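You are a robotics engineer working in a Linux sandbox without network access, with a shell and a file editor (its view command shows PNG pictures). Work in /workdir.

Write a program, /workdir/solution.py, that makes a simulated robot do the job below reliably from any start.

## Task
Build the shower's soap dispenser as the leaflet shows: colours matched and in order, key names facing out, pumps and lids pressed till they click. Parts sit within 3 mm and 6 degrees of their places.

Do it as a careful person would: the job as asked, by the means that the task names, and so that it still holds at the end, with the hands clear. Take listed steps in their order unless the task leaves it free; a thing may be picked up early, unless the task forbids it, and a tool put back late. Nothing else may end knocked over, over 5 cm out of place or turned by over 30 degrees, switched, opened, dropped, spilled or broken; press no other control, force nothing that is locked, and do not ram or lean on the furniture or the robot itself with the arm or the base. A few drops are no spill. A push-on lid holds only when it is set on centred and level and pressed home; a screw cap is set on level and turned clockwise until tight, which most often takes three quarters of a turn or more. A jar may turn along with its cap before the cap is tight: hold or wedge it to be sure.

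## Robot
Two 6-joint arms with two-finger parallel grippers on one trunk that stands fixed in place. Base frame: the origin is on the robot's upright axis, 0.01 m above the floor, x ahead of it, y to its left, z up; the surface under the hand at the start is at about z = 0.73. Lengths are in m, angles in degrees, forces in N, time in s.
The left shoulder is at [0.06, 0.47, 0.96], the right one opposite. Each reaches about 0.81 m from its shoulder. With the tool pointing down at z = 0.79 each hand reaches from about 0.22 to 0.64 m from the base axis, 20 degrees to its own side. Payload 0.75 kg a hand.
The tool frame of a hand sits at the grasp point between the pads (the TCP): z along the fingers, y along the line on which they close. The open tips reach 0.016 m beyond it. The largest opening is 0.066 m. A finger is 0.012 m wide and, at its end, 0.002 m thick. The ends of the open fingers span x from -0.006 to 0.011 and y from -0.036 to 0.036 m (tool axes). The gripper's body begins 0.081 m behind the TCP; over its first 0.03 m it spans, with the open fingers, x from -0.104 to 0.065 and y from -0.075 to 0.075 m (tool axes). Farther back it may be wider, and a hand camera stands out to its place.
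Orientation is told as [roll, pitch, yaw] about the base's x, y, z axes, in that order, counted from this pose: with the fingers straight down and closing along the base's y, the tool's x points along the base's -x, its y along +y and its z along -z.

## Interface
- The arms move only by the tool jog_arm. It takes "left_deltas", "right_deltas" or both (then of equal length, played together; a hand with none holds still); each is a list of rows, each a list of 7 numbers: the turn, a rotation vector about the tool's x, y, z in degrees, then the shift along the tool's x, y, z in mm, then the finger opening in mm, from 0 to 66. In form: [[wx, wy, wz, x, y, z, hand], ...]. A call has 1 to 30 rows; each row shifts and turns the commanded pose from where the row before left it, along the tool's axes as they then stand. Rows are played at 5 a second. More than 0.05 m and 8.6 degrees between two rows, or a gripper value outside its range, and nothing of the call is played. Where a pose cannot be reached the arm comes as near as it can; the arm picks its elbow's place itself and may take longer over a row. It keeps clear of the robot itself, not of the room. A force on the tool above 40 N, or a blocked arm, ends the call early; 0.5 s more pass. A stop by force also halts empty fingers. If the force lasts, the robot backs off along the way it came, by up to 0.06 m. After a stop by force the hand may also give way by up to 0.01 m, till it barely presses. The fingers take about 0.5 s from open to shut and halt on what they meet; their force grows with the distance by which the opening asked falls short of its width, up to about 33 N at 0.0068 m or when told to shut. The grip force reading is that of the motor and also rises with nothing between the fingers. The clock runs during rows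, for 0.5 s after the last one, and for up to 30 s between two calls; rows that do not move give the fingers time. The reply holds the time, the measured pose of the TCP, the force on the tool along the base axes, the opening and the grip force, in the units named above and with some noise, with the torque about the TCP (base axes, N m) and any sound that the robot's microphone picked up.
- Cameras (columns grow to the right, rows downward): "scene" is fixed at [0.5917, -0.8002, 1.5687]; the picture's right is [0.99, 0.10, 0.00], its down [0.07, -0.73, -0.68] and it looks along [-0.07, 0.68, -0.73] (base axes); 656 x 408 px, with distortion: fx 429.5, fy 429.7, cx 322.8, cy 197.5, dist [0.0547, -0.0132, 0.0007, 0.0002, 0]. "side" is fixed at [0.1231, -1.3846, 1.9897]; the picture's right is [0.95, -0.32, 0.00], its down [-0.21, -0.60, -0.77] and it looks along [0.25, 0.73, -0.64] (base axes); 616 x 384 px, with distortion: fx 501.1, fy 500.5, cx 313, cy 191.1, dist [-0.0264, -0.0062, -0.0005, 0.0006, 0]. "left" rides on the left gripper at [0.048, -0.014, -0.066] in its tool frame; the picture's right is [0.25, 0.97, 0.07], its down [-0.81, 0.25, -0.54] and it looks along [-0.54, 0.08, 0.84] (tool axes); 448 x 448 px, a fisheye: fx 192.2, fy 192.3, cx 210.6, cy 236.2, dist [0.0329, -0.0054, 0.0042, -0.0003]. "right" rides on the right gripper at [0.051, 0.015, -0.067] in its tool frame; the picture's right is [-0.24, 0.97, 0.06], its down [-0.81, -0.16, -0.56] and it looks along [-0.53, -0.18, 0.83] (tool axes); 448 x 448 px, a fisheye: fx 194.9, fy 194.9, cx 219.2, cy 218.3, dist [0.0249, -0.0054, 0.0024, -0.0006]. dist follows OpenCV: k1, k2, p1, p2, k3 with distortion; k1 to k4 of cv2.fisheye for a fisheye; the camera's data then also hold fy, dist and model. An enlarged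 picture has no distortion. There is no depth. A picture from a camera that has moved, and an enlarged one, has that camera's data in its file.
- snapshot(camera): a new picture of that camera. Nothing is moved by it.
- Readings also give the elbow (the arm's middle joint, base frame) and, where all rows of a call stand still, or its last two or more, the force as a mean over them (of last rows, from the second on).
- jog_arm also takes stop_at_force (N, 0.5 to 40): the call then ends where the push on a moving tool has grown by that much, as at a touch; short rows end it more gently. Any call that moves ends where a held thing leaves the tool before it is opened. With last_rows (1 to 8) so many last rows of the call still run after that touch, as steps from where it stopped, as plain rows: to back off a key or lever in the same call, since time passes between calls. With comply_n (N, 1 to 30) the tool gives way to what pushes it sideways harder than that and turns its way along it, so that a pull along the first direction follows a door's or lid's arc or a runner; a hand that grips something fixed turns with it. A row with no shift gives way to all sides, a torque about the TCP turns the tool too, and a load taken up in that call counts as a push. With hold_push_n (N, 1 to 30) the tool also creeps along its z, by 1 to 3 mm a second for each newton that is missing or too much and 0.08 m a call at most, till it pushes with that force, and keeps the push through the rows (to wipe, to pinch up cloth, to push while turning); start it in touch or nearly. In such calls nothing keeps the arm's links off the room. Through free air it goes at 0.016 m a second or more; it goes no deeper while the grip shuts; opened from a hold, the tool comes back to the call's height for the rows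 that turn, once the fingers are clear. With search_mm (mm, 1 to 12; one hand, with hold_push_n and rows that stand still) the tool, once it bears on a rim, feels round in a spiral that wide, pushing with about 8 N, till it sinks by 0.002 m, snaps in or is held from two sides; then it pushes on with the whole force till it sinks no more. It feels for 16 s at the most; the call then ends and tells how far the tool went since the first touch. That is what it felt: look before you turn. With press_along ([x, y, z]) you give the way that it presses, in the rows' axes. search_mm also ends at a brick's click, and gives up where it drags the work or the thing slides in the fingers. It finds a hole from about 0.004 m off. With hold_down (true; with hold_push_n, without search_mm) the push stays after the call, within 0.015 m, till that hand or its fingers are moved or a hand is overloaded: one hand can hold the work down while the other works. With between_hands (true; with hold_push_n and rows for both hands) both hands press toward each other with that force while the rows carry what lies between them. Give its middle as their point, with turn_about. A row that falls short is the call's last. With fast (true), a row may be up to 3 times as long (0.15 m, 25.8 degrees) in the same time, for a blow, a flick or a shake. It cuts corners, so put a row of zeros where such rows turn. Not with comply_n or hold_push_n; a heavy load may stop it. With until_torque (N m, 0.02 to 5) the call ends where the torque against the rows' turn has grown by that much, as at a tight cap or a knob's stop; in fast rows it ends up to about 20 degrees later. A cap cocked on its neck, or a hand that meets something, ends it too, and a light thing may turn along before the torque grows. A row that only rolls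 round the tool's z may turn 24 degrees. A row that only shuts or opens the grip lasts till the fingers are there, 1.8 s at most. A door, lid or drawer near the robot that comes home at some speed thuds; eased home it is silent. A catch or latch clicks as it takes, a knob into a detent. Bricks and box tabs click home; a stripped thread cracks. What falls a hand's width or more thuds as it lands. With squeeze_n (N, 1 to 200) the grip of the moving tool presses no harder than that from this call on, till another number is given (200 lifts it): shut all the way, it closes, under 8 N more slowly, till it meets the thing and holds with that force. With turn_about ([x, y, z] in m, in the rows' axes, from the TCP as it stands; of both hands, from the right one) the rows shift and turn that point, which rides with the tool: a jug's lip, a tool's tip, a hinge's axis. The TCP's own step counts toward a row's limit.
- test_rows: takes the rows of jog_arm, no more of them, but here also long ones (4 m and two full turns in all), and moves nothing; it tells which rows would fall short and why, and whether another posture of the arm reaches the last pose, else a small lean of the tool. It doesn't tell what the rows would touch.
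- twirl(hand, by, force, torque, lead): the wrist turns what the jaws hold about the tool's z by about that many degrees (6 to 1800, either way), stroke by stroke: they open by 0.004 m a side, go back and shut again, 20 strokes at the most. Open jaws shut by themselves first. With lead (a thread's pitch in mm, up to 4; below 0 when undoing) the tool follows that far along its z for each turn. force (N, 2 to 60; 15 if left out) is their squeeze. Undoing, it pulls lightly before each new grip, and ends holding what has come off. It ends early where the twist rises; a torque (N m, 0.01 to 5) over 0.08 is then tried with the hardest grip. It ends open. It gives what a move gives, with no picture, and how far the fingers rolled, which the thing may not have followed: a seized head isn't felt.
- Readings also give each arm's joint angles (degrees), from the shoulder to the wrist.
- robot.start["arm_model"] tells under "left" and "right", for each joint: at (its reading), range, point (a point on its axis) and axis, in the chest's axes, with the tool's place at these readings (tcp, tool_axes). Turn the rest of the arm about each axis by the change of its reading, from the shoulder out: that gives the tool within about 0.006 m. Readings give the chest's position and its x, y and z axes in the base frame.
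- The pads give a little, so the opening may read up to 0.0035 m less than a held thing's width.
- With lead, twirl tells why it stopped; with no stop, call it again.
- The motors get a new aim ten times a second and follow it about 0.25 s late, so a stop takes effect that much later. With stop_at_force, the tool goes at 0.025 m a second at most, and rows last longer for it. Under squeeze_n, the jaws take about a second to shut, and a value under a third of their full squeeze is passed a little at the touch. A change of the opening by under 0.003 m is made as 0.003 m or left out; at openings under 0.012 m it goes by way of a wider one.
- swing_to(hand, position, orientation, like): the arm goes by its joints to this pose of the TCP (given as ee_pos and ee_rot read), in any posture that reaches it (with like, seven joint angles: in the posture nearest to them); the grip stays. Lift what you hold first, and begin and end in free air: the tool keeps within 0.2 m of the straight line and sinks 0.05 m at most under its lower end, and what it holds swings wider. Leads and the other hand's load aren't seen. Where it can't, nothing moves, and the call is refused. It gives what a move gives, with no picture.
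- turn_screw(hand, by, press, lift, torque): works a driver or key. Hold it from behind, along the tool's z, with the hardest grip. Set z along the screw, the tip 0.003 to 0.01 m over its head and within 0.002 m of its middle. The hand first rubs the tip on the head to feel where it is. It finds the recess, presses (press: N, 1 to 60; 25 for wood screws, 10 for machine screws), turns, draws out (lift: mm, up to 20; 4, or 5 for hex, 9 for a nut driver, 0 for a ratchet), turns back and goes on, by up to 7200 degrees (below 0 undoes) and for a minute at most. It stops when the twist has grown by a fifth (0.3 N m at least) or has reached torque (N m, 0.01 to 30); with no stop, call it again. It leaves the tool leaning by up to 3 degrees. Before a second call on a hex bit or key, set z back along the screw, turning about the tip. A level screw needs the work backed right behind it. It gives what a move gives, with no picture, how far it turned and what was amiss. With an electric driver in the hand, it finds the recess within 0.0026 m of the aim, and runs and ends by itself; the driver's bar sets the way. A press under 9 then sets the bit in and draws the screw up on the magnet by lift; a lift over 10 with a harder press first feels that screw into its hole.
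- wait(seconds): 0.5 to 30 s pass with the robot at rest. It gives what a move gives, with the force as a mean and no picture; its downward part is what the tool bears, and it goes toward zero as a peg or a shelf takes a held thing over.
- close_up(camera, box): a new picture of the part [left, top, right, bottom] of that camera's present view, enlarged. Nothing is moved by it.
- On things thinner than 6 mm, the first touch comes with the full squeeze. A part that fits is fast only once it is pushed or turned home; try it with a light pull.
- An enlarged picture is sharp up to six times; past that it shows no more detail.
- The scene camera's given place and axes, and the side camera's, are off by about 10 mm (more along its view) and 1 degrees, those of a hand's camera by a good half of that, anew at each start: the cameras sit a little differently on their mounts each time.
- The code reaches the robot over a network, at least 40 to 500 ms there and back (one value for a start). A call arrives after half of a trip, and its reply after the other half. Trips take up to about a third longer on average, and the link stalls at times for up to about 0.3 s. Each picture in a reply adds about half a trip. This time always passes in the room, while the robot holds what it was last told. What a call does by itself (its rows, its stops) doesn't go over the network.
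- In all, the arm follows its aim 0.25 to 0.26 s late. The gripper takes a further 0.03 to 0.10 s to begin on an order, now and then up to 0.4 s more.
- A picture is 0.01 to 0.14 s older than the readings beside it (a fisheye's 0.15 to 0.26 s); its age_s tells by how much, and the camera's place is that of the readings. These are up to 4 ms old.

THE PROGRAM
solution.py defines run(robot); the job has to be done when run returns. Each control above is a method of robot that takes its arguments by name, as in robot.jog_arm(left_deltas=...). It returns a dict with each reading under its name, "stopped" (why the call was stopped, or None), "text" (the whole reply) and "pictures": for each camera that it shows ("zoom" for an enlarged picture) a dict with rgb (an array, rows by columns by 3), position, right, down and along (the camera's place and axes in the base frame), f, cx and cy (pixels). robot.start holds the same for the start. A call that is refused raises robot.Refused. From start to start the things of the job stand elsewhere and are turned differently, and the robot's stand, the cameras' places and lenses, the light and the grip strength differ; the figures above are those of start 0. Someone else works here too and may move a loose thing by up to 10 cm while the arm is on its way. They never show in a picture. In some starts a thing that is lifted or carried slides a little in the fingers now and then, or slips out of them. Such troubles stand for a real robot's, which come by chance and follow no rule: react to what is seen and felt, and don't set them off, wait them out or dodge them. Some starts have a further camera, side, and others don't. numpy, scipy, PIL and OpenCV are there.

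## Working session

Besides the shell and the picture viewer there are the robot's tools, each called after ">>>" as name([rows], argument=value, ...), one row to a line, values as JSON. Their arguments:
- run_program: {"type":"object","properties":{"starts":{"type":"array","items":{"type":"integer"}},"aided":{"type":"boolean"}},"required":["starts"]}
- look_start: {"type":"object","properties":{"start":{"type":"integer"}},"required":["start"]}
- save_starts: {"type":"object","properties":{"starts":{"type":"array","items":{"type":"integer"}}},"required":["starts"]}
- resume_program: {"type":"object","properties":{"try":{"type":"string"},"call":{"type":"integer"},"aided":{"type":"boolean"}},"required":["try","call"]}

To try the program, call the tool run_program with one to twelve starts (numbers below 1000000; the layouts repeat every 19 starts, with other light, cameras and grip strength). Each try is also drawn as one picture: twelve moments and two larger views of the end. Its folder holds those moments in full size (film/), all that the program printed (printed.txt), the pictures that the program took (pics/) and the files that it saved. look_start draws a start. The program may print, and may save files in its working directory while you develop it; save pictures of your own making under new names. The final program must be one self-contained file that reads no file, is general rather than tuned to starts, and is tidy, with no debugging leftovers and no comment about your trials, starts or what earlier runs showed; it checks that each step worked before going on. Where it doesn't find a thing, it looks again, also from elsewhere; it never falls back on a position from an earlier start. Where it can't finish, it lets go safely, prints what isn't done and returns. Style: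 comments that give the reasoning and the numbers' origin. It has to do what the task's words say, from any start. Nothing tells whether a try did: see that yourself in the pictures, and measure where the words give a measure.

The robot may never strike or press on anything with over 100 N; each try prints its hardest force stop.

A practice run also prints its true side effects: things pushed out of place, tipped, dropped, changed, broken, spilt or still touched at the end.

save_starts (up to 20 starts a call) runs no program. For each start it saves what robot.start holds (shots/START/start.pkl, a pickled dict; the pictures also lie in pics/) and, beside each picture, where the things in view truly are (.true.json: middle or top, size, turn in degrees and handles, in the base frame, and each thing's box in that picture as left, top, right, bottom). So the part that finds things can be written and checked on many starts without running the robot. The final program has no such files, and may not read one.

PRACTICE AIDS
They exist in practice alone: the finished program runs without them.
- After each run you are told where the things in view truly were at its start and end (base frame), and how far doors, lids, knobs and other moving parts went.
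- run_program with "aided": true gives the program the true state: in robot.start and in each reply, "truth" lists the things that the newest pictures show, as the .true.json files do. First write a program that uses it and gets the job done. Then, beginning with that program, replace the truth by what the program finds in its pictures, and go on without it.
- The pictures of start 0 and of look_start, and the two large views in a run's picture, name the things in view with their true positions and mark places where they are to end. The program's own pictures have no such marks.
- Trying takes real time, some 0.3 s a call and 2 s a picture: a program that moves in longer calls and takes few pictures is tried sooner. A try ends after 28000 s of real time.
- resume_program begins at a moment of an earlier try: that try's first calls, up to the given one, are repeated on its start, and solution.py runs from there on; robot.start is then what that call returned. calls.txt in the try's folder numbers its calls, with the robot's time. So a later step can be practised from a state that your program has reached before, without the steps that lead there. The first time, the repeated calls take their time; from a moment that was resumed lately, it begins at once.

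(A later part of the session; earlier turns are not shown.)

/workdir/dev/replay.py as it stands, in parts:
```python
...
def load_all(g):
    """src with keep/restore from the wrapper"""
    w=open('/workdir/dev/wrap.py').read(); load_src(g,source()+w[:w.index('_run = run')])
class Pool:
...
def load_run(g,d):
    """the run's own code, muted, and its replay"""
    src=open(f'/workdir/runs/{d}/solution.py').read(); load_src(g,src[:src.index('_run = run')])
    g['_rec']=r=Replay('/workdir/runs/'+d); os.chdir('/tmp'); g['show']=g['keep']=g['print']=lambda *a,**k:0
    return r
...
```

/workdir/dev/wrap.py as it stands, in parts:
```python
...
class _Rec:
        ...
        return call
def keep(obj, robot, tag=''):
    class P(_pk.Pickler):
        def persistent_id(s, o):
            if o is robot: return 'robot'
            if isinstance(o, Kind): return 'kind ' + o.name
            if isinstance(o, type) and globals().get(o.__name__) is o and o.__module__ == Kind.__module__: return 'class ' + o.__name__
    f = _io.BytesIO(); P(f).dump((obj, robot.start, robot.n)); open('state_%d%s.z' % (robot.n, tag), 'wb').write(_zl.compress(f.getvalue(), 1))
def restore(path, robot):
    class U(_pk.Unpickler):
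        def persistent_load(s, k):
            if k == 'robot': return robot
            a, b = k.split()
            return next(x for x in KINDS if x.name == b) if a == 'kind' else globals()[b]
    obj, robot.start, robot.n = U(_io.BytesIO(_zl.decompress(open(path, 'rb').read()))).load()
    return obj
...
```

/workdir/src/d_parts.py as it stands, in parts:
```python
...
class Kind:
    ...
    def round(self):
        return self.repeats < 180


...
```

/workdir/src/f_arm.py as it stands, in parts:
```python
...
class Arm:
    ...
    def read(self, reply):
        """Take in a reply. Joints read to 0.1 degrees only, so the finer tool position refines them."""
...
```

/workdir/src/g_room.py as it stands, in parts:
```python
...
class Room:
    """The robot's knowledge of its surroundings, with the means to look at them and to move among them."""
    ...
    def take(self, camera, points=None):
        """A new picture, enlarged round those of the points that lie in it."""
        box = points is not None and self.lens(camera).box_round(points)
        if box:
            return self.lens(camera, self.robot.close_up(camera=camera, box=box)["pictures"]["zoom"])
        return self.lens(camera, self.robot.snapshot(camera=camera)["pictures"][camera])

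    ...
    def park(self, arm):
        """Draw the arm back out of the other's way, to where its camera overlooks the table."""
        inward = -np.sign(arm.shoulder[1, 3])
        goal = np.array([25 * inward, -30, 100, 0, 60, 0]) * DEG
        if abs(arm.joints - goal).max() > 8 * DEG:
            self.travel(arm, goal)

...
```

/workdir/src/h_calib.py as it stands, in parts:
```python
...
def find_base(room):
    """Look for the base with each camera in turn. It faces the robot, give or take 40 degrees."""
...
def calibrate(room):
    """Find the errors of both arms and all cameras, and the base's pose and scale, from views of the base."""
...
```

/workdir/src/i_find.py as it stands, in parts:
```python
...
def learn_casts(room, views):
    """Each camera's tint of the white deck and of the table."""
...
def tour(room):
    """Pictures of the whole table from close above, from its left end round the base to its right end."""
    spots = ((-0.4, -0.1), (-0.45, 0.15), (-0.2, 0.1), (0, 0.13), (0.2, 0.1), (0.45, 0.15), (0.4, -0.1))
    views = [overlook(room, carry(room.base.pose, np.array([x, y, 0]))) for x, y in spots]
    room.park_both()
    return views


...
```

>>> run_program(starts=[0,9,10,11,12,13,14,15,16,17,18], aided=true)

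```text
start 0: the program ran to its end; ended at 367 s after 130 calls; force stops 0; side effects: none; picture: runs/021_start0/film.png
truly, at the start (base frame, m): check valve middle [0.509, -0.376, 0.743], turned 137.0 degrees; green push key middle [0.731, -0.217, 0.749], turned -32.0 degrees; green soap tank middle [0.68, 0.129, 0.775], turned 11.0 degrees; filling strainer middle [0.661, -0.06, 0.749], turned -77.0 degrees; check valve middle [0.478, 0.133, 0.743], turned 5.0 degrees; orange push key middle [0.571, -0.405, 0.749], turned -166.0 degrees; orange soap tank middle [0.339, 0.461, 0.775], turned -77.0 degrees; filling strainer middle [0.518, 0.301, 0.749], turned 22.0 degrees; check valve middle [0.742, -0.31, 0.743], turned 40.0 degrees; purple push key middle [0.525, -0.251, 0.749], turned 19.0 degrees; purple soap tank middle [0.556, 0.178, 0.775], turned 2.0 degrees; filling strainer middle [0.748, -0.423, 0.749], turned -36.0 degrees; lock bar middle [0.452, -0.091, 0.737], turned -72.0 degrees; soap pump middle [0.457, 0.234, 0.749], turned -122.0 degrees; green tank lid middle [0.34, 0.127, 0.745], turned -88.0 degrees; soap pump middle [0.667, -0.138, 0.749], turned 157.0 degrees
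truly, at the end (base frame, m): check valve middle [0.509, -0.376, 0.743], turned 137.0 degrees; green push key middle [0.731, -0.217, 0.749], turned -32.0 degrees; green soap tank middle [0.68, 0.129, 0.775], turned 11.0 degrees; filling strainer middle [0.661, -0.06, 0.749], turned -77.0 degrees; check valve middle [0.478, 0.133, 0.743], turned 5.0 degrees; orange push key middle [0.571, -0.405, 0.749], turned -166.0 degrees; orange soap tank middle [0.339, 0.461, 0.775], turned -77.0 degrees; filling strainer middle [0.518, 0.301, 0.749], turned 22.0 degrees; check valve middle [0.742, -0.31, 0.743], turned 40.0 degrees; purple push key middle [0.525, -0.251, 0.749], turned 19.0 degrees; purple soap tank middle [0.556, 0.178, 0.775], turned 2.0 degrees; filling strainer middle [0.748, -0.423, 0.749], turned -36.0 degrees; lock bar middle [0.452, -0.091, 0.737], turned -72.0 degrees; soap pump middle [0.457, 0.234, 0.749], turned -122.0 degrees; green tank lid middle [0.34, 0.127, 0.745], turned -88.0 degrees; soap pump middle [0.667, -0.138, 0.749], turned 157.0 degrees
! first pass 19
! scale 0.994 found 19 ['green', 'orange', 'purple'] [ 1.6 -0.1 -1.4] [0.4 0.2 0.3] []
calls 130 wall 709 in calls 247 cpu 127 clock 254 MB 271

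start 9: the program ran to its end; ended at 350 s after 152 calls; force stops 0; side effects: none; picture: runs/021_start9/film.png
truly, at the start (base frame, m): check valve middle [0.555, -0.181, 0.75], turned -29.0 degrees; green push key middle [0.449, 0.326, 0.757], turned 133.0 degrees; green soap tank middle [0.651, 0.248, 0.784], turned 129.0 degrees; filling strainer middle [0.55, -0.459, 0.756], turned 35.0 degrees; check valve middle [0.472, 0.392, 0.75], turned 41.0 degrees; orange push key middle [0.485, -0.246, 0.757], turned 137.0 degrees; orange soap tank middle [0.592, -0.042, 0.784], turned -45.0 degrees; filling strainer middle [0.621, -0.303, 0.756], turned 1.0 degrees; check valve middle [0.413, -0.292, 0.75], turned -4.0 degrees; purple push key middle [0.529, -0.31, 0.757], turned -20.0 degrees; purple soap tank middle [0.685, 0.364, 0.784], turned 95.0 degrees; filling strainer middle [0.54, 0.468, 0.756], turned 60.0 degrees; lock bar middle [0.384, -0.081, 0.745], turned -112.0 degrees; soap pump middle [0.609, 0.031, 0.757], turned 121.0 degrees; green tank lid middle [0.494, 0.209, 0.752], turned 55.0 degrees; soap pump middle [0.476, -0.43, 0.757], turned 145.0 degrees
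truly, at the end (base frame, m): check valve middle [0.555, -0.181, 0.75], turned -29.0 degrees; green push key middle [0.449, 0.326, 0.757], turned 133.0 degrees; green soap tank middle [0.651, 0.248, 0.784], turned 129.0 degrees; filling strainer middle [0.55, -0.459, 0.756], turned 35.0 degrees; check valve middle [0.472, 0.392, 0.75], turned 41.0 degrees; orange push key middle [0.485, -0.246, 0.757], turned 137.0 degrees; orange soap tank middle [0.592, -0.042, 0.784], turned -45.0 degrees; filling strainer middle [0.621, -0.303, 0.756], turned 1.0 degrees; check valve middle [0.413, -0.292, 0.75], turned -4.0 degrees; purple push key middle [0.529, -0.31, 0.757], turned -20.0 degrees; purple soap tank middle [0.685, 0.364, 0.784], turned 95.0 degrees; filling strainer middle [0.54, 0.468, 0.756], turned 60.0 degrees; lock bar middle [0.384, -0.081, 0.745], turned -112.0 degrees; soap pump middle [0.609, 0.031, 0.757], turned 121.0 degrees; green tank lid middle [0.494, 0.209, 0.752], turned 55.0 degrees; soap pump middle [0.476, -0.43, 0.757], turned 145.0 degrees
! first pass 18
! scale 1.012 found 19 ['green', 'orange', 'purple'] [-1.4 -2.7 -1.5] [0.6 0.5 0.3] []
calls 152 wall 658 in calls 248 cpu 107 clock 349 MB 281

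start 10: the program ran to its end; ended at 384 s after 139 calls; force stops 0; side effects: none; picture: runs/021_start10/film.png
truly, at the start (base frame, m): check valve middle [0.579, 0.067, 0.748], turned -127.0 degrees; green push key middle [0.689, 0.678, 0.754], turned -6.0 degrees; green soap tank middle [0.631, 0.348, 0.781], turned -104.0 degrees; filling strainer middle [0.641, 0.262, 0.754], turned -105.0 degrees; check valve middle [0.417, 0.045, 0.748], turned 90.0 degrees; orange push key middle [0.436, 0.39, 0.754], turned -122.0 degrees; orange soap tank middle [0.425, 0.701, 0.781], turned 13.0 degrees; filling strainer middle [0.352, 0.431, 0.754], turned -33.0 degrees; check valve middle [0.305, 0.041, 0.748], turned -17.0 degrees; purple push key middle [0.568, 0.687, 0.754], turned 15.0 degrees; purple soap tank middle [0.53, 0.52, 0.781], turned -12.0 degrees; filling strainer middle [0.482, 0.016, 0.754], turned -36.0 degrees; lock bar middle [0.352, 0.246, 0.742], turned -96.0 degrees; soap pump middle [0.468, -0.091, 0.754], turned -57.0 degrees; green tank lid middle [0.448, 0.53, 0.75], turned 76.0 degrees; soap pump middle [0.612, 0.129, 0.754], turned -103.0 degrees
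truly, at the end (base frame, m): check valve middle [0.579, 0.067, 0.748], turned -127.0 degrees; green push key middle [0.689, 0.678, 0.754], turned -6.0 degrees; green soap tank middle [0.631, 0.348, 0.781], turned -104.0 degrees; filling strainer middle [0.641, 0.262, 0.754], turned -105.0 degrees; check valve middle [0.417, 0.045, 0.748], turned 90.0 degrees; orange push key middle [0.436, 0.39, 0.754], turned -122.0 degrees; orange soap tank middle [0.425, 0.701, 0.781], turned 13.0 degrees; filling strainer middle [0.352, 0.431, 0.754], turned -33.0 degrees; check valve middle [0.305, 0.041, 0.748], turned -17.0 degrees; purple push key middle [0.568, 0.687, 0.754], turned 15.0 degrees; purple soap tank middle [0.53, 0.52, 0.781], turned -12.0 degrees; filling strainer middle [0.482, 0.016, 0.754], turned -36.0 degrees; lock bar middle [0.352, 0.246, 0.742], turned -96.0 degrees; soap pump middle [0.468, -0.091, 0.754], turned -57.0 degrees; green tank lid middle [0.448, 0.53, 0.75], turned 76.0 degrees; soap pump middle [0.612, 0.129, 0.754], turned -103.0 degrees
! first pass 19
! scale 0.995 found 19 ['green', 'orange', 'purple'] [-1.8 -1.5 -2. ] [0.9 2.  0.1] []
calls 139 wall 690 in calls 255 cpu 123 clock 261 MB 271

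start 11: the program ran to its end; ended at 380 s after 126 calls; force stops 0; side effects: none; picture: runs/021_start11/film.png
truly, at the start (base frame, m): check valve middle [0.473, -0.017, 0.753], turned 161.0 degrees; green push key middle [0.47, 0.687, 0.759], turned -66.0 degrees; green soap tank middle [0.632, 0.697, 0.786], turned -68.0 degrees; filling strainer middle [0.344, 0.202, 0.759], turned 113.0 degrees; check valve middle [0.384, 0.077, 0.753], turned 89.0 degrees; orange push key middle [0.522, 0.465, 0.759], turned -150.0 degrees; orange soap tank middle [0.252, 0.672, 0.786], turned 151.0 degrees; filling strainer middle [0.36, -0.272, 0.759], turned 48.0 degrees; check valve middle [0.29, -0.163, 0.753], turned 86.0 degrees; purple push key middle [0.62, 0.057, 0.759], turned -150.0 degrees; purple soap tank middle [0.638, 0.452, 0.786], turned 48.0 degrees; filling strainer middle [0.45, 0.548, 0.759], turned -117.0 degrees; lock bar middle [0.6, 0.27, 0.747], turned 104.0 degrees; soap pump middle [0.35, 0.116, 0.759], turned 33.0 degrees; green tank lid middle [0.349, 0.46, 0.755], turned 87.0 degrees; soap pump middle [0.589, 0.612, 0.759], turned -55.0 degrees
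truly, at the end (base frame, m): check valve middle [0.473, -0.017, 0.753], turned 161.0 degrees; green push key middle [0.47, 0.687, 0.759], turned -66.0 degrees; green soap tank middle [0.632, 0.697, 0.786], turned -68.0 degrees; filling strainer middle [0.344, 0.202, 0.759], turned 113.0 degrees; check valve middle [0.384, 0.077, 0.753], turned 89.0 degrees; orange push key middle [0.522, 0.465, 0.759], turned -150.0 degrees; orange soap tank middle [0.252, 0.672, 0.786], turned 151.0 degrees; filling strainer middle [0.36, -0.272, 0.759], turned 48.0 degrees; check valve middle [0.29, -0.163, 0.753], turned 86.0 degrees; purple push key middle [0.62, 0.057, 0.759], turned -150.0 degrees; purple soap tank middle [0.638, 0.452, 0.786], turned 48.0 degrees; filling strainer middle [0.45, 0.548, 0.759], turned -117.0 degrees; lock bar middle [0.6, 0.27, 0.747], turned 104.0 degrees; soap pump middle [0.35, 0.116, 0.759], turned 33.0 degrees; green tank lid middle [0.349, 0.46, 0.755], turned 87.0 degrees; soap pump middle [0.589, 0.612, 0.759], turned -55.0 degrees
! first pass 19
! scale 1.009 found 19 ['green', 'orange', 'purple'] [-1.5 -3.  -2.5] [0.6 0.6 0.1] []
calls 126 wall 635 in calls 249 cpu 100 clock 280 MB 274

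start 12: the program ran to its end; ended at 356 s after 132 calls; force stops 0; side effects: none; picture: runs/021_start12/film.png
truly, at the start (base frame, m): check valve middle [0.515, -0.041, 0.755], turned -124.0 degrees; green push key middle [0.333, 0.438, 0.761], turned -160.0 degrees; green soap tank middle [0.59, 0.284, 0.787], turned 153.0 degrees; filling strainer middle [0.527, 0.764, 0.76], turned 54.0 degrees; check valve middle [0.364, -0.122, 0.755], turned -118.0 degrees; orange push key middle [0.37, 0.055, 0.761], turned -162.0 degrees; orange soap tank middle [0.34, 0.765, 0.787], turned 142.0 degrees; filling strainer middle [0.493, 0.081, 0.76], turned -71.0 degrees; check valve middle [0.525, -0.171, 0.755], turned -175.0 degrees; purple push key middle [0.395, 0.581, 0.761], turned -4.0 degrees; purple soap tank middle [0.616, 0.386, 0.787], turned 148.0 degrees; filling strainer middle [0.441, -0.04, 0.76], turned 10.0 degrees; lock bar middle [0.309, 0.249, 0.749], turned 79.0 degrees; soap pump middle [0.288, -0.107, 0.761], turned -155.0 degrees; green tank lid middle [0.581, 0.09, 0.756], turned 30.0 degrees; soap pump middle [0.477, 0.499, 0.761], turned -163.0 degrees
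truly, at the end (base frame, m): check valve middle [0.515, -0.041, 0.755], turned -124.0 degrees; green push key middle [0.333, 0.438, 0.761], turned -160.0 degrees; green soap tank middle [0.59, 0.284, 0.787], turned 153.0 degrees; filling strainer middle [0.527, 0.764, 0.76], turned 54.0 degrees; check valve middle [0.364, -0.122, 0.755], turned -118.0 degrees; orange push key middle [0.37, 0.055, 0.761], turned -162.0 degrees; orange soap tank middle [0.34, 0.765, 0.787], turned 142.0 degrees; filling strainer middle [0.493, 0.081, 0.76], turned -71.0 degrees; check valve middle [0.525, -0.171, 0.755], turned -175.0 degrees; purple push key middle [0.395, 0.581, 0.761], turned -4.0 degrees; purple soap tank middle [0.616, 0.386, 0.787], turned 148.0 degrees; filling strainer middle [0.441, -0.04, 0.76], turned 10.0 degrees; lock bar middle [0.309, 0.249, 0.749], turned 79.0 degrees; soap pump middle [0.288, -0.107, 0.761], turned -155.0 degrees; green tank lid middle [0.581, 0.09, 0.756], turned 30.0 degrees; soap pump middle [0.477, 0.499, 0.761], turned -163.0 degrees
! first pass 19
! scale 0.972 found 19 ['green', 'orange', 'purple'] [ 4.2  5.8 -3.6] [2.5 0.9 0.2] []
calls 132 wall 622 in calls 239 cpu 93 clock 266 MB 269

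start 13: the program ran to its end; ended at 423 s after 135 calls; force stops 0; side effects: none; picture: runs/021_start13/film.png
truly, at the start (base frame, m): check valve middle [0.562, 0.359, 0.756], turned 14.0 degrees; green push key middle [0.678, 0.34, 0.762], turned 110.0 degrees; green soap tank middle [0.603, 0.274, 0.789], turned 96.0 degrees; filling strainer middle [0.57, -0.209, 0.762], turned 119.0 degrees; check valve middle [0.431, -0.06, 0.756], turned 25.0 degrees; orange push key middle [0.322, -0.181, 0.762], turned 77.0 degrees; orange soap tank middle [0.39, 0.496, 0.789], turned 37.0 degrees; filling strainer middle [0.612, 0.18, 0.762], turned -84.0 degrees; check valve middle [0.547, -0.099, 0.756], turned 150.0 degrees; purple push key middle [0.357, 0.695, 0.762], turned 148.0 degrees; purple soap tank middle [0.546, 0.441, 0.789], turned 55.0 degrees; filling strainer middle [0.621, 0.553, 0.762], turned 45.0 degrees; lock bar middle [0.342, 0.195, 0.75], turned 77.0 degrees; soap pump middle [0.356, -0.109, 0.762], turned -92.0 degrees; green tank lid middle [0.72, 0.487, 0.758], turned 168.0 degrees; soap pump middle [0.583, 0.052, 0.762], turned 90.0 degrees
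truly, at the end (base frame, m): check valve middle [0.562, 0.359, 0.756], turned 14.0 degrees; green push key middle [0.678, 0.34, 0.762], turned 110.0 degrees; green soap tank middle [0.603, 0.274, 0.789], turned 96.0 degrees; filling strainer middle [0.57, -0.209, 0.762], turned 119.0 degrees; check valve middle [0.431, -0.06, 0.756], turned 25.0 degrees; orange push key middle [0.322, -0.181, 0.762], turned 77.0 degrees; orange soap tank middle [0.39, 0.496, 0.789], turned 37.0 degrees; filling strainer middle [0.612, 0.18, 0.762], turned -84.0 degrees; check valve middle [0.547, -0.099, 0.756], turned 150.0 degrees; purple push key middle [0.357, 0.695, 0.762], turned 148.0 degrees; purple soap tank middle [0.546, 0.441, 0.789], turned 55.0 degrees; filling strainer middle [0.621, 0.553, 0.762], turned 45.0 degrees; lock bar middle [0.342, 0.195, 0.75], turned 77.0 degrees; soap pump middle [0.356, -0.109, 0.762], turned -92.0 degrees; green tank lid middle [0.72, 0.487, 0.758], turned 168.0 degrees; soap pump middle [0.583, 0.052, 0.762], turned 90.0 degrees
! first pass 19
! scale 1.029 found 19 ['green', 'orange', 'purple'] [ 1.7 -0.4 -2.4] [0.3 0.6 0.3] []
calls 135 wall 716 in calls 275 cpu 120 clock 299 MB 269

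start 14: the program ran to its end; ended at 337 s after 127 calls; force stops 0; side effects: none; picture: runs/021_start14/film.png
truly, at the start (base frame, m): check valve middle [0.474, -0.131, 0.744], turned 83.0 degrees; green push key middle [0.264, 0.394, 0.751], turned -113.0 degrees; green soap tank middle [0.618, 0.543, 0.779], turned -91.0 degrees; filling strainer middle [0.501, -0.295, 0.751], turned 0.0 degrees; check valve middle [0.386, 0.055, 0.744], turned 26.0 degrees; orange push key middle [0.59, 0.338, 0.751], turned 119.0 degrees; orange soap tank middle [0.43, 0.645, 0.779], turned -21.0 degrees; filling strainer middle [0.558, -0.113, 0.751], turned 10.0 degrees; check valve middle [0.547, 0.158, 0.744], turned 55.0 degrees; purple push key middle [0.565, 0.452, 0.751], turned -111.0 degrees; purple soap tank middle [0.385, 0.419, 0.779], turned 49.0 degrees; filling strainer middle [0.353, -0.113, 0.751], turned 168.0 degrees; lock bar middle [0.256, 0.165, 0.738], turned -81.0 degrees; soap pump middle [0.58, 0.061, 0.751], turned -20.0 degrees; green tank lid middle [0.476, -0.04, 0.746], turned 89.0 degrees; soap pump middle [0.349, 0.287, 0.751], turned -134.0 degrees
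truly, at the end (base frame, m): check valve middle [0.474, -0.131, 0.744], turned 83.0 degrees; green push key middle [0.264, 0.394, 0.751], turned -113.0 degrees; green soap tank middle [0.618, 0.543, 0.779], turned -91.0 degrees; filling strainer middle [0.501, -0.295, 0.751], turned 0.0 degrees; check valve middle [0.386, 0.055, 0.744], turned 26.0 degrees; orange push key middle [0.59, 0.338, 0.751], turned 119.0 degrees; orange soap tank middle [0.43, 0.645, 0.779], turned -21.0 degrees; filling strainer middle [0.558, -0.113, 0.751], turned 10.0 degrees; check valve middle [0.547, 0.158, 0.744], turned 55.0 degrees; purple push key middle [0.565, 0.452, 0.751], turned -111.0 degrees; purple soap tank middle [0.385, 0.419, 0.779], turned 49.0 degrees; filling strainer middle [0.353, -0.113, 0.751], turned 168.0 degrees; lock bar middle [0.256, 0.165, 0.738], turned -81.0 degrees; soap pump middle [0.58, 0.061, 0.751], turned -20.0 degrees; green tank lid middle [0.476, -0.04, 0.746], turned 89.0 degrees; soap pump middle [0.349, 0.287, 0.751], turned -134.0 degrees
! first pass 19
! scale 1.036 found 19 ['green', 'orange', 'purple'] [ 0.8 -3.4 -2.6] [1.6 1.1 0.1] []
calls 127 wall 428 in calls 230 cpu 55 clock 282 MB 257

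start 15: the program crashed; ended at 438 s after 184 calls; force stops 0; side effects: none; picture: runs/021_start15/film.png
truly, at the start (base frame, m): check valve middle [0.274, -0.142, 0.762], turned -172.0 degrees; green push key middle [0.606, 0.531, 0.769], turned -71.0 degrees; green soap tank middle [0.583, 0.655, 0.795], turned 113.0 degrees; filling strainer middle [0.628, 0.151, 0.768], turned -109.0 degrees; check valve middle [0.649, 0.387, 0.762], turned -89.0 degrees; orange push key middle [0.462, -0.019, 0.769], turned -126.0 degrees; orange soap tank middle [0.624, 0.282, 0.795], turned -33.0 degrees; filling strainer middle [0.37, -0.006, 0.768], turned 177.0 degrees; check valve middle [0.57, 0.237, 0.762], turned 156.0 degrees; purple push key middle [0.557, -0.103, 0.769], turned 70.0 degrees; purple soap tank middle [0.392, 0.71, 0.795], turned 161.0 degrees; filling strainer middle [0.44, 0.558, 0.768], turned 31.0 degrees; lock bar middle [0.321, 0.265, 0.756], turned 88.0 degrees; soap pump middle [0.308, 0.073, 0.769], turned -125.0 degrees; green tank lid middle [0.621, 0.055, 0.764], turned -69.0 degrees; soap pump middle [0.531, -0.163, 0.769], turned 172.0 degrees
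truly, at the end (base frame, m): check valve middle [0.274, -0.142, 0.762], turned -172.0 degrees; green push key middle [0.606, 0.531, 0.769], turned -71.0 degrees; green soap tank middle [0.583, 0.655, 0.795], turned 113.0 degrees; filling strainer middle [0.628, 0.151, 0.768], turned -109.0 degrees; check valve middle [0.649, 0.387, 0.762], turned -89.0 degrees; orange push key middle [0.462, -0.019, 0.769], turned -126.0 degrees; orange soap tank middle [0.624, 0.282, 0.795], turned -33.0 degrees; filling strainer middle [0.37, -0.006, 0.768], turned 177.0 degrees; check valve middle [0.57, 0.237, 0.762], turned 156.0 degrees; purple push key middle [0.557, -0.103, 0.769], turned 70.0 degrees; purple soap tank middle [0.392, 0.71, 0.795], turned 161.0 degrees; filling strainer middle [0.44, 0.558, 0.768], turned 31.0 degrees; lock bar middle [0.321, 0.265, 0.756], turned 88.0 degrees; soap pump middle [0.308, 0.073, 0.769], turned -125.0 degrees; green tank lid middle [0.621, 0.055, 0.764], turned -69.0 degrees; soap pump middle [0.531, -0.163, 0.769], turned 172.0 degrees
! first pass 18
calls 184 wall 643 in calls 302 cpu 97 clock 438 MB 270
Traceback (most recent call last):
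  File "solution.py", line 1512, in run
    try: _run(r)
         ~~~~^^^
  File "solution.py", line 1466, in run
    room=Room(robot); survey(room); keep(room,robot); E=[]; bad=[]
                      ~~~~~~^^^^^^
  File "solution.py", line 1461, in survey
    search(room,views)
    ~~~~~~^^^^^^^^^^^^
  File "solution.py", line 1350, in search
    raise Trouble(f"one {colour} {kind.name} is nowhere to be seen")
<run_path>.Trouble: one orange tank is nowhere to be seen

start 16: the program ran to its end; ended at 402 s after 130 calls; force stops 0; side effects: none; picture: runs/021_start16/film.png
truly, at the start (base frame, m): check valve middle [0.38, -0.435, 0.756], turned 80.0 degrees; green push key middle [0.664, 0.226, 0.763], turned -16.0 degrees; green soap tank middle [0.713, 0.117, 0.789], turned 150.0 degrees; filling strainer middle [0.622, -0.05, 0.762], turned 22.0 degrees; check valve middle [0.317, -0.16, 0.756], turned -111.0 degrees; orange push key middle [0.635, 0.331, 0.763], turned 123.0 degrees; orange soap tank middle [0.489, 0.285, 0.789], turned -21.0 degrees; filling strainer middle [0.48, 0.602, 0.762], turned -173.0 degrees; check valve middle [0.517, -0.318, 0.756], turned -157.0 degrees; purple push key middle [0.61, 0.142, 0.763], turned -164.0 degrees; purple soap tank middle [0.764, 0.276, 0.789], turned -121.0 degrees; filling strainer middle [0.549, -0.135, 0.762], turned 4.0 degrees; lock bar middle [0.353, 0.18, 0.75], turned 67.0 degrees; soap pump middle [0.552, 0.061, 0.763], turned -98.0 degrees; green tank lid middle [0.467, -0.273, 0.758], turned -73.0 degrees; soap pump middle [0.375, -0.283, 0.763], turned 95.0 degrees
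truly, at the end (base frame, m): check valve middle [0.38, -0.435, 0.756], turned 80.0 degrees; green push key middle [0.664, 0.226, 0.763], turned -16.0 degrees; green soap tank middle [0.713, 0.117, 0.789], turned 150.0 degrees; filling strainer middle [0.622, -0.05, 0.762], turned 22.0 degrees; check valve middle [0.317, -0.16, 0.756], turned -111.0 degrees; orange push key middle [0.635, 0.331, 0.763], turned 123.0 degrees; orange soap tank middle [0.489, 0.285, 0.789], turned -21.0 degrees; filling strainer middle [0.48, 0.602, 0.762], turned -173.0 degrees; check valve middle [0.517, -0.318, 0.756], turned -157.0 degrees; purple push key middle [0.61, 0.142, 0.763], turned -164.0 degrees; purple soap tank middle [0.764, 0.276, 0.789], turned -121.0 degrees; filling strainer middle [0.549, -0.135, 0.762], turned 4.0 degrees; lock bar middle [0.353, 0.18, 0.75], turned 67.0 degrees; soap pump middle [0.552, 0.061, 0.763], turned -98.0 degrees; green tank lid middle [0.467, -0.273, 0.758], turned -73.0 degrees; soap pump middle [0.375, -0.283, 0.763], turned 95.0 degrees
! first pass 19
! scale 1.025 found 19 ['green', 'orange', 'purple'] [-2.3  0.5 -4.2] [0.6 0.4 0.4] []
calls 130 wall 717 in calls 258 cpu 127 clock 283 MB 274

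start 17: the program crashed; ended at 723 s after 311 calls; force stops 0; side effects: none; picture: runs/021_start17/film.png
truly, at the start (base frame, m): check valve middle [0.362, -0.072, 0.758], turned -78.0 degrees; green push key middle [0.536, 0.225, 0.764], turned -176.0 degrees; green soap tank middle [0.46, 0.453, 0.79], turned -8.0 degrees; filling strainer middle [0.669, 0.365, 0.763], turned 92.0 degrees; check valve middle [0.253, -0.324, 0.758], turned -20.0 degrees; orange push key middle [0.385, -0.244, 0.764], turned 9.0 degrees; orange soap tank middle [0.313, 0.437, 0.79], turned 21.0 degrees; filling strainer middle [0.413, -0.088, 0.763], turned 60.0 degrees; check valve middle [0.493, 0.308, 0.758], turned -23.0 degrees; purple push key middle [0.347, -0.165, 0.764], turned -84.0 degrees; purple soap tank middle [0.622, 0.497, 0.79], turned -60.0 degrees; filling strainer middle [0.591, 0.352, 0.763], turned -89.0 degrees; lock bar middle [0.287, 0.04, 0.752], turned -93.0 degrees; soap pump middle [0.423, 0.606, 0.764], turned 28.0 degrees; green tank lid middle [0.462, -0.142, 0.76], turned -174.0 degrees; soap pump middle [0.513, 0.079, 0.764], turned -84.0 degrees
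truly, at the end (base frame, m): check valve middle [0.362, -0.072, 0.758], turned -78.0 degrees; green push key middle [0.536, 0.225, 0.764], turned -176.0 degrees; green soap tank middle [0.46, 0.453, 0.79], turned -8.0 degrees; filling strainer middle [0.669, 0.365, 0.763], turned 92.0 degrees; check valve middle [0.253, -0.324, 0.758], turned -20.0 degrees; orange push key middle [0.385, -0.244, 0.764], turned 9.0 degrees; orange soap tank middle [0.313, 0.437, 0.79], turned 21.0 degrees; filling strainer middle [0.413, -0.088, 0.763], turned 60.0 degrees; check valve middle [0.493, 0.308, 0.758], turned -23.0 degrees; purple push key middle [0.347, -0.165, 0.764], turned -84.0 degrees; purple soap tank middle [0.622, 0.497, 0.79], turned -60.0 degrees; filling strainer middle [0.591, 0.352, 0.763], turned -89.0 degrees; lock bar middle [0.287, 0.04, 0.752], turned -93.0 degrees; soap pump middle [0.423, 0.606, 0.764], turned 28.0 degrees; green tank lid middle [0.462, -0.142, 0.76], turned -174.0 degrees; soap pump middle [0.513, 0.079, 0.764], turned -84.0 degrees
! first pass 15
calls 311 wall 1049 in calls 470 cpu 241 clock 722 MB 306
Traceback (most recent call last):
  File "solution.py", line 1512, in run
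    try: _run(r)
         ~~~~^^^
  File "solution.py", line 1466, in run
    room=Room(robot); survey(room); keep(room,robot); E=[]; bad=[]
                      ~~~~~~^^^^^^
  File "solution.py", line 1461, in survey
    search(room,views)
    ~~~~~~^^^^^^^^^^^^
  File "solution.py", line 1350, in search
    raise Trouble(f"one {colour} {kind.name} is nowhere to be seen")
<run_path>.Trouble: one grey pump is nowhere to be seen

start 18: the program ran to its end; ended at 370 s after 129 calls; force stops 0; side effects: none; picture: runs/021_start18/film.png
truly, at the start (base frame, m): check valve middle [0.42, -0.1, 0.758], turned -172.0 degrees; green push key middle [0.572, -0.332, 0.765], turned -66.0 degrees; green soap tank middle [0.662, 0.445, 0.791], turned 17.0 degrees; filling strainer middle [0.342, -0.065, 0.764], turned 58.0 degrees; check valve middle [0.533, 0.326, 0.758], turned -27.0 degrees; orange push key middle [0.488, 0.479, 0.765], turned 72.0 degrees; orange soap tank middle [0.531, 0.591, 0.791], turned 148.0 degrees; filling strainer middle [0.764, 0.418, 0.764], turned 101.0 degrees; check valve middle [0.368, -0.151, 0.758], turned 98.0 degrees; purple push key middle [0.602, 0.124, 0.765], turned -32.0 degrees; purple soap tank middle [0.592, 0.199, 0.791], turned 15.0 degrees; filling strainer middle [0.615, -0.095, 0.764], turned -79.0 degrees; lock bar middle [0.332, 0.268, 0.752], turned -92.0 degrees; soap pump middle [0.478, -0.053, 0.765], turned 138.0 degrees; green tank lid middle [0.432, 0.33, 0.76], turned -177.0 degrees; soap pump middle [0.612, 0.024, 0.765], turned -75.0 degrees
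truly, at the end (base frame, m): check valve middle [0.42, -0.1, 0.758], turned -172.0 degrees; green push key middle [0.572, -0.332, 0.765], turned -66.0 degrees; green soap tank middle [0.662, 0.445, 0.791], turned 17.0 degrees; filling strainer middle [0.342, -0.065, 0.764], turned 58.0 degrees; check valve middle [0.533, 0.326, 0.758], turned -27.0 degrees; orange push key middle [0.488, 0.479, 0.765], turned 72.0 degrees; orange soap tank middle [0.531, 0.591, 0.791], turned 148.0 degrees; filling strainer middle [0.764, 0.418, 0.764], turned 101.0 degrees; check valve middle [0.368, -0.151, 0.758], turned 98.0 degrees; purple push key middle [0.602, 0.124, 0.765], turned -32.0 degrees; purple soap tank middle [0.592, 0.199, 0.791], turned 15.0 degrees; filling strainer middle [0.615, -0.095, 0.764], turned -79.0 degrees; lock bar middle [0.332, 0.268, 0.752], turned -92.0 degrees; soap pump middle [0.478, -0.053, 0.765], turned 138.0 degrees; green tank lid middle [0.432, 0.33, 0.76], turned -177.0 degrees; soap pump middle [0.612, 0.024, 0.765], turned -75.0 degrees
! first pass 19
! scale 0.998 found 19 ['green', 'orange', 'purple'] [ 1.7 -2.5 -4.6] [0.6 0.8 0.1] []
calls 129 wall 699 in calls 245 cpu 124 clock 260 MB 274
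```

```bash
cd /workdir && grep -v pale runs/021_start15/out.txt | grep -E "orange|base|lock|leaf" | cut -c1-220; echo; grep -v pale runs/021_start17/out.txt | cut -c1-170 | head -48
```

```text
6 base scene 0.86 1.0 [0.488 0.208 0.743]
10 lock left 0.62 [ -2.8  -1.5   3.   -1.5 -13.7  -0.7]
94 leaflet 0.96 ['green', 'orange', 'purple'] [0.227 0.24  0.003] [ 0.001 -0.002 -0.02  -0.    -0.002  0.004  0.005]
116 identify orange 0.76 [ 0.47  -0.019  0.747] ['scene', 'right'] [(0.9, 'key', 53), (0.89, 'key', 53), (0.85, 'key', 54), (0.68, 'key', 57), (0.19, 'lid', 0), (0.13, 'tank', 0)]
118 identify orange 0.39 [0.554 0.283 0.747] ['scene', 'left'] [(0.88, 'lid', 0), (0.13, 'tank', 0)]
184 identify orange 0.97 [0.549 0.275 0.747] ['left', 'scene'] [(0.0, 'tank', 99), (0.0, 'tank', 77), (0.0, 'tank', -88), (0.0, 'tank', -96)]
184 calls 184 wall 643 in calls 302 cpu 97 clock 438 MB 270

7 base scene 0.75 0.94 [0.455 0.109 0.737]
91 leaflet 0.68 ['green', 'orange', 'orange'] [0.316 0.187 0.002] [ 0.003 -0.009 -0.012 -0.002  0.002  0.003 -0.008]
93 identify grey 0.98 [ 0.679 -0.261  0.743] ['right', 'scene'] [(0.44, 'bar', 98), (0.4, 'bar', 98), (0.38, 'bar', 97), (0.3, 'pump', -79), (0.3, 'bar', 100), (0.29, 'ba
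95 identify grey 0.99 [ 0.613 -0.089  0.743] ['right', 'scene'] [(0.38, 'bar', 98), (0.38, 'bar', 97), (0.37, 'bar', 97), (0.36, 'bar', 97), (0.26, 'strainer', 0), (0.21,
97 identify grey 0.98 [ 0.64  -0.255  0.743] ['right', 'scene'] [(0.45, 'bar', 98), (0.39, 'bar', 97), (0.37, 'bar', 98), (0.33, 'bar', 100), (0.28, 'bar', 104), (0.26, '
99 identify grey 0.99 [ 0.665 -0.233  0.743] ['right', 'scene'] [(0.43, 'bar', 97), (0.4, 'bar', 98), (0.28, 'bar', 102), (0.28, 'bar', 93), (0.24, 'strainer', 0), (0.17,
101 identify grey 0.99 [ 0.633 -0.223  0.743] ['right', 'scene'] [(0.42, 'bar', 98), (0.4, 'bar', 97), (0.35, 'bar', 98), (0.32, 'bar', 100), (0.28, 'bar', 104), (0.25, '
103 identify grey 0.99 [ 0.707 -0.275  0.743] ['right', 'scene'] [(0.37, 'bar', 98), (0.35, 'bar', 97), (0.32, 'strainer', 0), (0.3, 'pump', 97), (0.28, 'pump', -84), (0.
105 identify grey 0.99 [0.676 0.368 0.743] ['left', 'scene'] [(0.67, 'strainer', 0), (0.34, 'pump', 127), (0.34, 'pump', 111), (0.33, 'pump', 116), (0.33, 'pump', -83), (
107 identify grey 0.99 [ 0.615 -0.122  0.743] ['right', 'scene'] [(0.4, 'bar', 98), (0.39, 'bar', 98), (0.32, 'bar', 89), (0.31, 'strainer', 0), (0.2, 'pump', 99), (0.19,
109 identify grey 0.98 [ 0.735 -0.329  0.743] ['right', 'side'] [(0.55, 'bar', 98), (0.34, 'bar', 94), (0.32, 'bar', 92), (0.28, 'bar', 109), (0.28, 'bar', 90), (0.23, 'p
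111 identify grey 0.98 [ 0.735 -0.329  0.743] ['right', 'side'] [(0.23, 'pump', 81), (0.23, 'pump', -60), (0.21, 'pump', 75), (0.21, 'pump', -47), (0.2, 'pump', 129), (0.
113 identify grey 0.99 [ 0.62  -0.17   0.743] ['right', 'scene'] [(0.32, 'strainer', 0), (0.28, 'pump', -87), (0.26, 'pump', 85), (0.25, 'pump', 78), (0.24, 'pump', 109),
115 identify grey 0.98 [0.421 0.607 0.743] ['scene', 'side'] [(0.7, 'pump', -61), (0.52, 'pump', 117), (0.51, 'pump', 117), (0.29, 'strainer', 0)]
117 identify grey 0.97 [ 0.735 -0.205  0.743] ['right', 'scene'] [(0.27, 'strainer', 0), (0.26, 'pump', -162), (0.25, 'pump', 7), (0.23, 'pump', 179), (0.22, 'pump', 11),
119 identify green 0.99 [ 0.466 -0.141  0.743] ['right', 'side'] [(0.89, 'lid', 0), (0.24, 'key', 7), (0.22, 'tank', 0), (0.22, 'key', 156), (0.21, 'key', 154), (0.21, 'k
121 identify green 0.93 [0.535 0.22  0.743] ['left', 'side'] [(0.74, 'key', 4), (0.73, 'key', -175), (0.73, 'key', -176), (0.16, 'tank', 0)]
123 identify green 0.99 [0.459 0.44  0.743] ['scene', 'right'] [(0.86, 'tank', 0)]
125 identify orange 0.99 [ 0.433 -0.355  0.743] ['side', 'scene'] [(0.93, 'lid', 0), (0.27, 'tank', 0), (0.24, 'key', 101), (0.23, 'key', 33), (0.22, 'key', 35), (0.21, '
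127 identify orange 0.94 [ 0.388 -0.245  0.743] ['side', 'left'] [(0.87, 'key', 10), (0.87, 'key', 9), (0.87, 'key', -170), (0.22, 'tank', 0)]
129 identify orange 0.62 [0.305 0.409 0.743] ['scene', 'side'] [(0.86, 'tank', 0)]
131 identify purple 0.99 [0.626 0.13  0.743] ['right', 'scene'] [(0.92, 'lid', 0), (0.23, 'key', 101), (0.23, 'key', 85), (0.21, 'key', 128), (0.2, 'tank', 0), (0.2, 'key
133 identify purple 0.77 [0.639 0.502 0.743] ['left', 'scene'] [(0.81, 'tank', 0), (0.34, 'key', 115), (0.33, 'key', 167), (0.32, 'key', 147), (0.29, 'key', 138), (0.27, 
135 identify purple 0.9 [ 0.348 -0.162  0.743] ['side', 'left'] [(0.83, 'key', 97), (0.81, 'key', 96), (0.44, 'key', 106)]
137 identify blue 0.99 [0.496 0.306 0.743] ['left', 'scene'] [(0.67, 'valve', 0)]
139 identify blue 0.98 [ 0.362 -0.075  0.743] ['right', 'left'] [(0.69, 'valve', 0)]
141 identify blue 0.95 [ 0.251 -0.325  0.743] ['side', 'scene'] [(0.84, 'valve', 0)]
141 ! first pass 15
149 identify grey 0.99 [ 0.676 -0.257  0.743] ['right', 'side'] [(0.41, 'strainer', 98), (0.4, 'pump', 99), (0.34, 'strainer', 110), (0.34, 'pump', 0), (0.33, 'pump', 0),
153 identify grey 0.99 [ 0.613 -0.085  0.743] ['right', 'side'] [(0.32, 'strainer', 95), (0.29, 'strainer', 109), (0.24, 'pump', 97), (0.21, 'pump', 95), (0.19, 'strainer
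157 identify grey 0.99 [ 0.703 -0.271  0.743] ['right', 'side'] [(0.42, 'strainer', 93), (0.41, 'strainer', 99), (0.39, 'strainer', 106), (0.32, 'pump', 101), (0.31, 'pum
161 identify grey 0.99 [ 0.665 -0.229  0.743] ['right', 'scene'] [(0.31, 'strainer', 89), (0.28, 'strainer', -4), (0.27, 'pump', 92), (0.26, 'strainer', 75), (0.25, 'pump
165 identify grey 0.99 [ 0.735 -0.329  0.743] ['right', 'side'] [(0.34, 'strainer', 77), (0.31, 'strainer', -105), (0.3, 'strainer', -101), (0.29, 'strainer', 94), (0.28,
169 identify grey 0.98 [ 0.728 -0.248  0.743] ['right', 'scene'] [(0.32, 'strainer', 105), (0.3, 'strainer', 95), (0.3, 'strainer', 91), (0.29, 'strainer', 78), (0.29, 'p
173 identify grey 0.98 [ 0.731 -0.204  0.743] ['right', 'side'] [(0.31, 'pump', 88), (0.31, 'pump', 0), (0.3, 'strainer', 74), (0.3, 'pump', -79), (0.3, 'pump', -82), (0.
177 identify grey 1.0 [ 0.627 -0.19   0.743] ['right', 'side'] [(0.43, 'strainer', 97), (0.42, 'strainer', 104), (0.42, 'strainer', 90), (0.42, 'strainer', 84), (0.42, 's
181 identify grey 0.98 [ 0.73  -0.284  0.743] ['right', 'scene'] [(0.41, 'strainer', 104), (0.38, 'strainer', 104), (0.34, 'strainer', 81), (0.32, 'strainer', 89), (0.3, 
185 identify grey 0.98 [ 0.753 -0.23   0.743] ['right', 'scene'] [(0.34, 'strainer', -123), (0.33, 'strainer', -116), (0.33, 'strainer', -123), (0.32, 'strainer', -99), (
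212 identify grey 0.99 [ 0.613 -0.089  0.743] ['right', 'side'] [(0.42, 'strainer', 98), (0.39, 'strainer', 104), (0.36, 'strainer', 91), (0.32, 'strainer', 84), (0.31, '
216 identify grey 0.98 [ 0.688 -0.258  0.743] ['right', 'side'] [(0.36, 'pump', 0), (0.35, 'pump', 0), (0.28, 'strainer', -5), (0.0, 'strainer', 87), (0.0, 'strainer', -1
220 identify grey 0.99 [ 0.669 -0.225  0.743] ['right', 'side'] [(0.39, 'pump', -169), (0.33, 'pump', 8), (0.29, 'pump', 173), (0.28, 'strainer', -12), (0.28, 'pump', -17
224 identify grey 0.97 [ 0.72  -0.252  0.743] ['right', 'side'] [(0.27, 'strainer', 106), (0.27, 'strainer', 99), (0.26, 'strainer', -2), (0.26, 'strainer', -5), (0.26, '
228 identify grey 0.98 [ 0.735 -0.333  0.743] ['right', 'side'] [(0.31, 'pump', -93), (0.29, 'strainer', -97), (0.29, 'strainer', -101), (0.28, 'strainer', -119), (0.27, 
232 identify grey 0.98 [ 0.726 -0.22   0.743] ['right', 'side'] [(0.25, 'strainer', -5), (0.24, 'strainer', 1), (0.23, 'strainer', 25), (0.23, 'strainer', 6), (0.23, 'pum
236 identify grey 0.99 [ 0.651 -0.2    0.743] ['right', 'side'] [(0.38, 'strainer', 102), (0.38, 'strainer', 97), (0.38, 'strainer', 91), (0.38, 'strainer', 74), (0.32, '
240 identify grey 0.98 [ 0.749 -0.241  0.743] ['right', 'scene'] [(0.32, 'strainer', -68), (0.3, 'strainer', -50), (0.3, 'strainer', -74), (0.29, 'strainer', -62), (0.29,
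244 identify grey 0.99 [ 0.706 -0.283  0.743] ['right', 'side'] [(0.35, 'strainer', 99), (0.34, 'pump', -79), (0.32, 'strainer', 92), (0.31, 'strainer', 111), (0.3, 'stra
248 identify grey 0.99 [ 0.692 -0.186  0.743] ['right', 'side'] [(0.28, 'strainer', 109), (0.28, 'strainer', 89), (0.26, 'strainer', 99), (0.23, 'pump', -77), (0.23, 'pum
```

```bash
cd /workdir && cat > dev/t30.py <<'EOF'
# replay a survey up to the casts and keep (room, views, sightings)
from replay import *
d=sys.argv[1]
r=load_run(globals(),d)
room=Room(r); room.park(room.arms['left']); room.park(room.arms['right']); room.base=find_base(room)
sightings,views=calibrate(room); views+=list(tour(room))+[room.take(c) for c in [*room.arms,*room.fixed]]
learn_casts(room,views)
w=open('/workdir/dev/wrap.py').read(); exec(w[w.index('def keep'):w.index('def restore')])
os.chdir('/workdir/runs/'+d); keep((room,views),r,'v'); P(d,r.n,{c:np.round(v,2).tolist() for c,v in room.casts.items()})
EOF
ls runs | grep -E "^02[01]_" | xargs -P2 -n1 python3 dev/t30.py 2>&1 | cut -c1-250
```

```text
020_start2 90 {'right': [[-0.01, -0.04], [0.2, -0.4]], 'left': [[0.09, -0.05], [0.28, -0.44]], 'scene': [[-0.01, -0.12], [0.19, -0.41]]}
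020_start1 94 {'side': [[0.02, -0.05], [0.25, -0.12]], 'left': [[-0.06, -0.05], [0.18, -0.17]], 'right': [[0.03, -0.05], [0.31, -0.16]], 'scene': [[-0.01, -0.05], [0.27, -0.14]]}
020_start3 92 {'side': [[0.06, 0.05], [0.25, -0.05]], 'scene': [[0.07, -0.06], [0.31, -0.18]], 'left': [[-0.06, -0.04], [0.17, -0.13]], 'right': [[0.06, 0.02], [0.28, -0.06]]}
020_start4 90 {'right': [[0.05, -0.04], [0.22, -0.17]], 'side': [[-0.03, -0.08], [0.12, -0.23]], 'left': [[-0.02, -0.05], [0.12, -0.2]], 'scene': [[0.05, -0.01], [0.21, -0.15]]}
020_start5 89 {'right': [[-0.05, -0.02], [0.2, -0.16]], 'left': [[0.0, -0.05], [0.23, -0.22]], 'scene': [[-0.06, -0.04], [0.18, -0.19]], 'side': [[-0.03, -0.1], [0.23, -0.29]]}
020_start6 91 {'left': [[-0.02, -0.03], [0.17, -0.23]], 'scene': [[0.03, 0.03], [0.19, -0.14]], 'right': [[-0.01, -0.05], [0.19, -0.23]], 'side': [[-0.01, -0.09], [0.17, -0.28]]}
020_start7 87 {'side': [[0.02, -0.07], [0.22, -0.17]], 'scene': [[-0.02, -0.02], [0.2, -0.15]], 'right': [[-0.02, 0.05], [0.19, -0.04]], 'left': [[-0.03, -0.12], [0.17, -0.23]]}
020_start8 91 {'scene': [[0.03, -0.04], [0.45, -0.1]], 'right': [[0.01, -0.11], [0.39, -0.12]], 'side': [[0.0, -0.09], [0.35, -0.14]], 'left': [[-0.02, -0.13], [0.35, -0.16]]}
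020_start9 90 {'right': [[-0.01, -0.12], [0.14, -0.54]], 'scene': [[-0.01, -0.08], [0.15, -0.43]], 'left': [[-0.01, -0.11], [0.15, -0.45]], 'side': [[0.09, -0.04], [0.24, -0.41]]}
021_start0 92 {'scene': [[-0.05, -0.07], [0.25, -0.18]], 'left': [[0.05, -0.07], [0.28, -0.15]], 'right': [[0.01, -0.05], [0.25, -0.15]], 'side': [[0.05, 0.01], [0.31, -0.1]]}
021_start10 91 {'side': [[0.07, -0.01], [0.23, -0.3]], 'left': [[-0.03, -0.01], [0.16, -0.31]], 'right': [[-0.07, -0.01], [0.11, -0.32]], 'scene': [[0.03, 0.02], [0.23, -0.29]]}
021_start11 89 {'left': [[0.06, -0.08], [0.18, -0.4]], 'scene': [[-0.01, 0.06], [0.09, -0.34]], 'side': [[0.08, -0.11], [0.19, -0.5]], 'right': [[-0.05, -0.03], [0.07, -0.47]]}
021_start12 92 {'right': [[0.07, -0.11], [0.24, -0.23]], 'left': [[0.07, -0.07], [0.24, -0.15]], 'side': [[-0.01, -0.11], [0.17, -0.25]], 'scene': [[0.05, -0.07], [0.22, -0.21]]}
021_start13 95 {'right': [[0.03, -0.02], [0.2, -0.26]], 'side': [[0.01, -0.01], [0.14, -0.22]], 'left': [[0.0, -0.03], [0.14, -0.22]], 'scene': [[0.05, 0.0], [0.21, -0.24]]}
021_start14 92 {'side': [[-0.01, -0.11], [0.21, -0.16]], 'right': [[-0.07, -0.18], [0.15, -0.21]], 'left': [[0.08, -0.1], [0.27, -0.14]]}
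021_start15 92 {'scene': [[-0.01, -0.08], [0.18, -0.33]], 'right': [[0.07, -0.11], [0.27, -0.44]], 'side': [[0.01, -0.03], [0.21, -0.29]], 'left': [[0.0, -0.07], [0.19, -0.32]]}
021_start17 89 {'left': [[-0.04, -0.05], [0.09, -0.25]], 'scene': [[-0.02, 0.03], [0.12, -0.16]], 'right': [[0.03, 0.01], [0.16, -0.16]], 'side': [[-0.0, -0.02], [0.15, -0.18]]}
021_start16 92 {'side': [[-0.0, -0.03], [0.15, -0.33]], 'scene': [[0.04, -0.02], [0.19, -0.27]], 'right': [[-0.04, -0.06], [0.12, -0.41]], 'left': [[0.02, -0.07], [0.16, -0.36]]}
021_start18 90 {'left': [[0.04, -0.12], [0.2, -0.25]], 'scene': [[-0.06, -0.1], [0.09, -0.26]], 'right': [[-0.06, -0.13], [0.09, -0.31]], 'side': [[-0.01, -0.03], [0.13, -0.19]]}
021_start9 91 {'side': [[0.09, -0.05], [0.24, -0.41]], 'left': [[-0.01, -0.11], [0.15, -0.45]], 'right': [[-0.01, -0.12], [0.14, -0.54]], 'scene': [[-0.01, -0.08], [0.15, -0.42]]}
```

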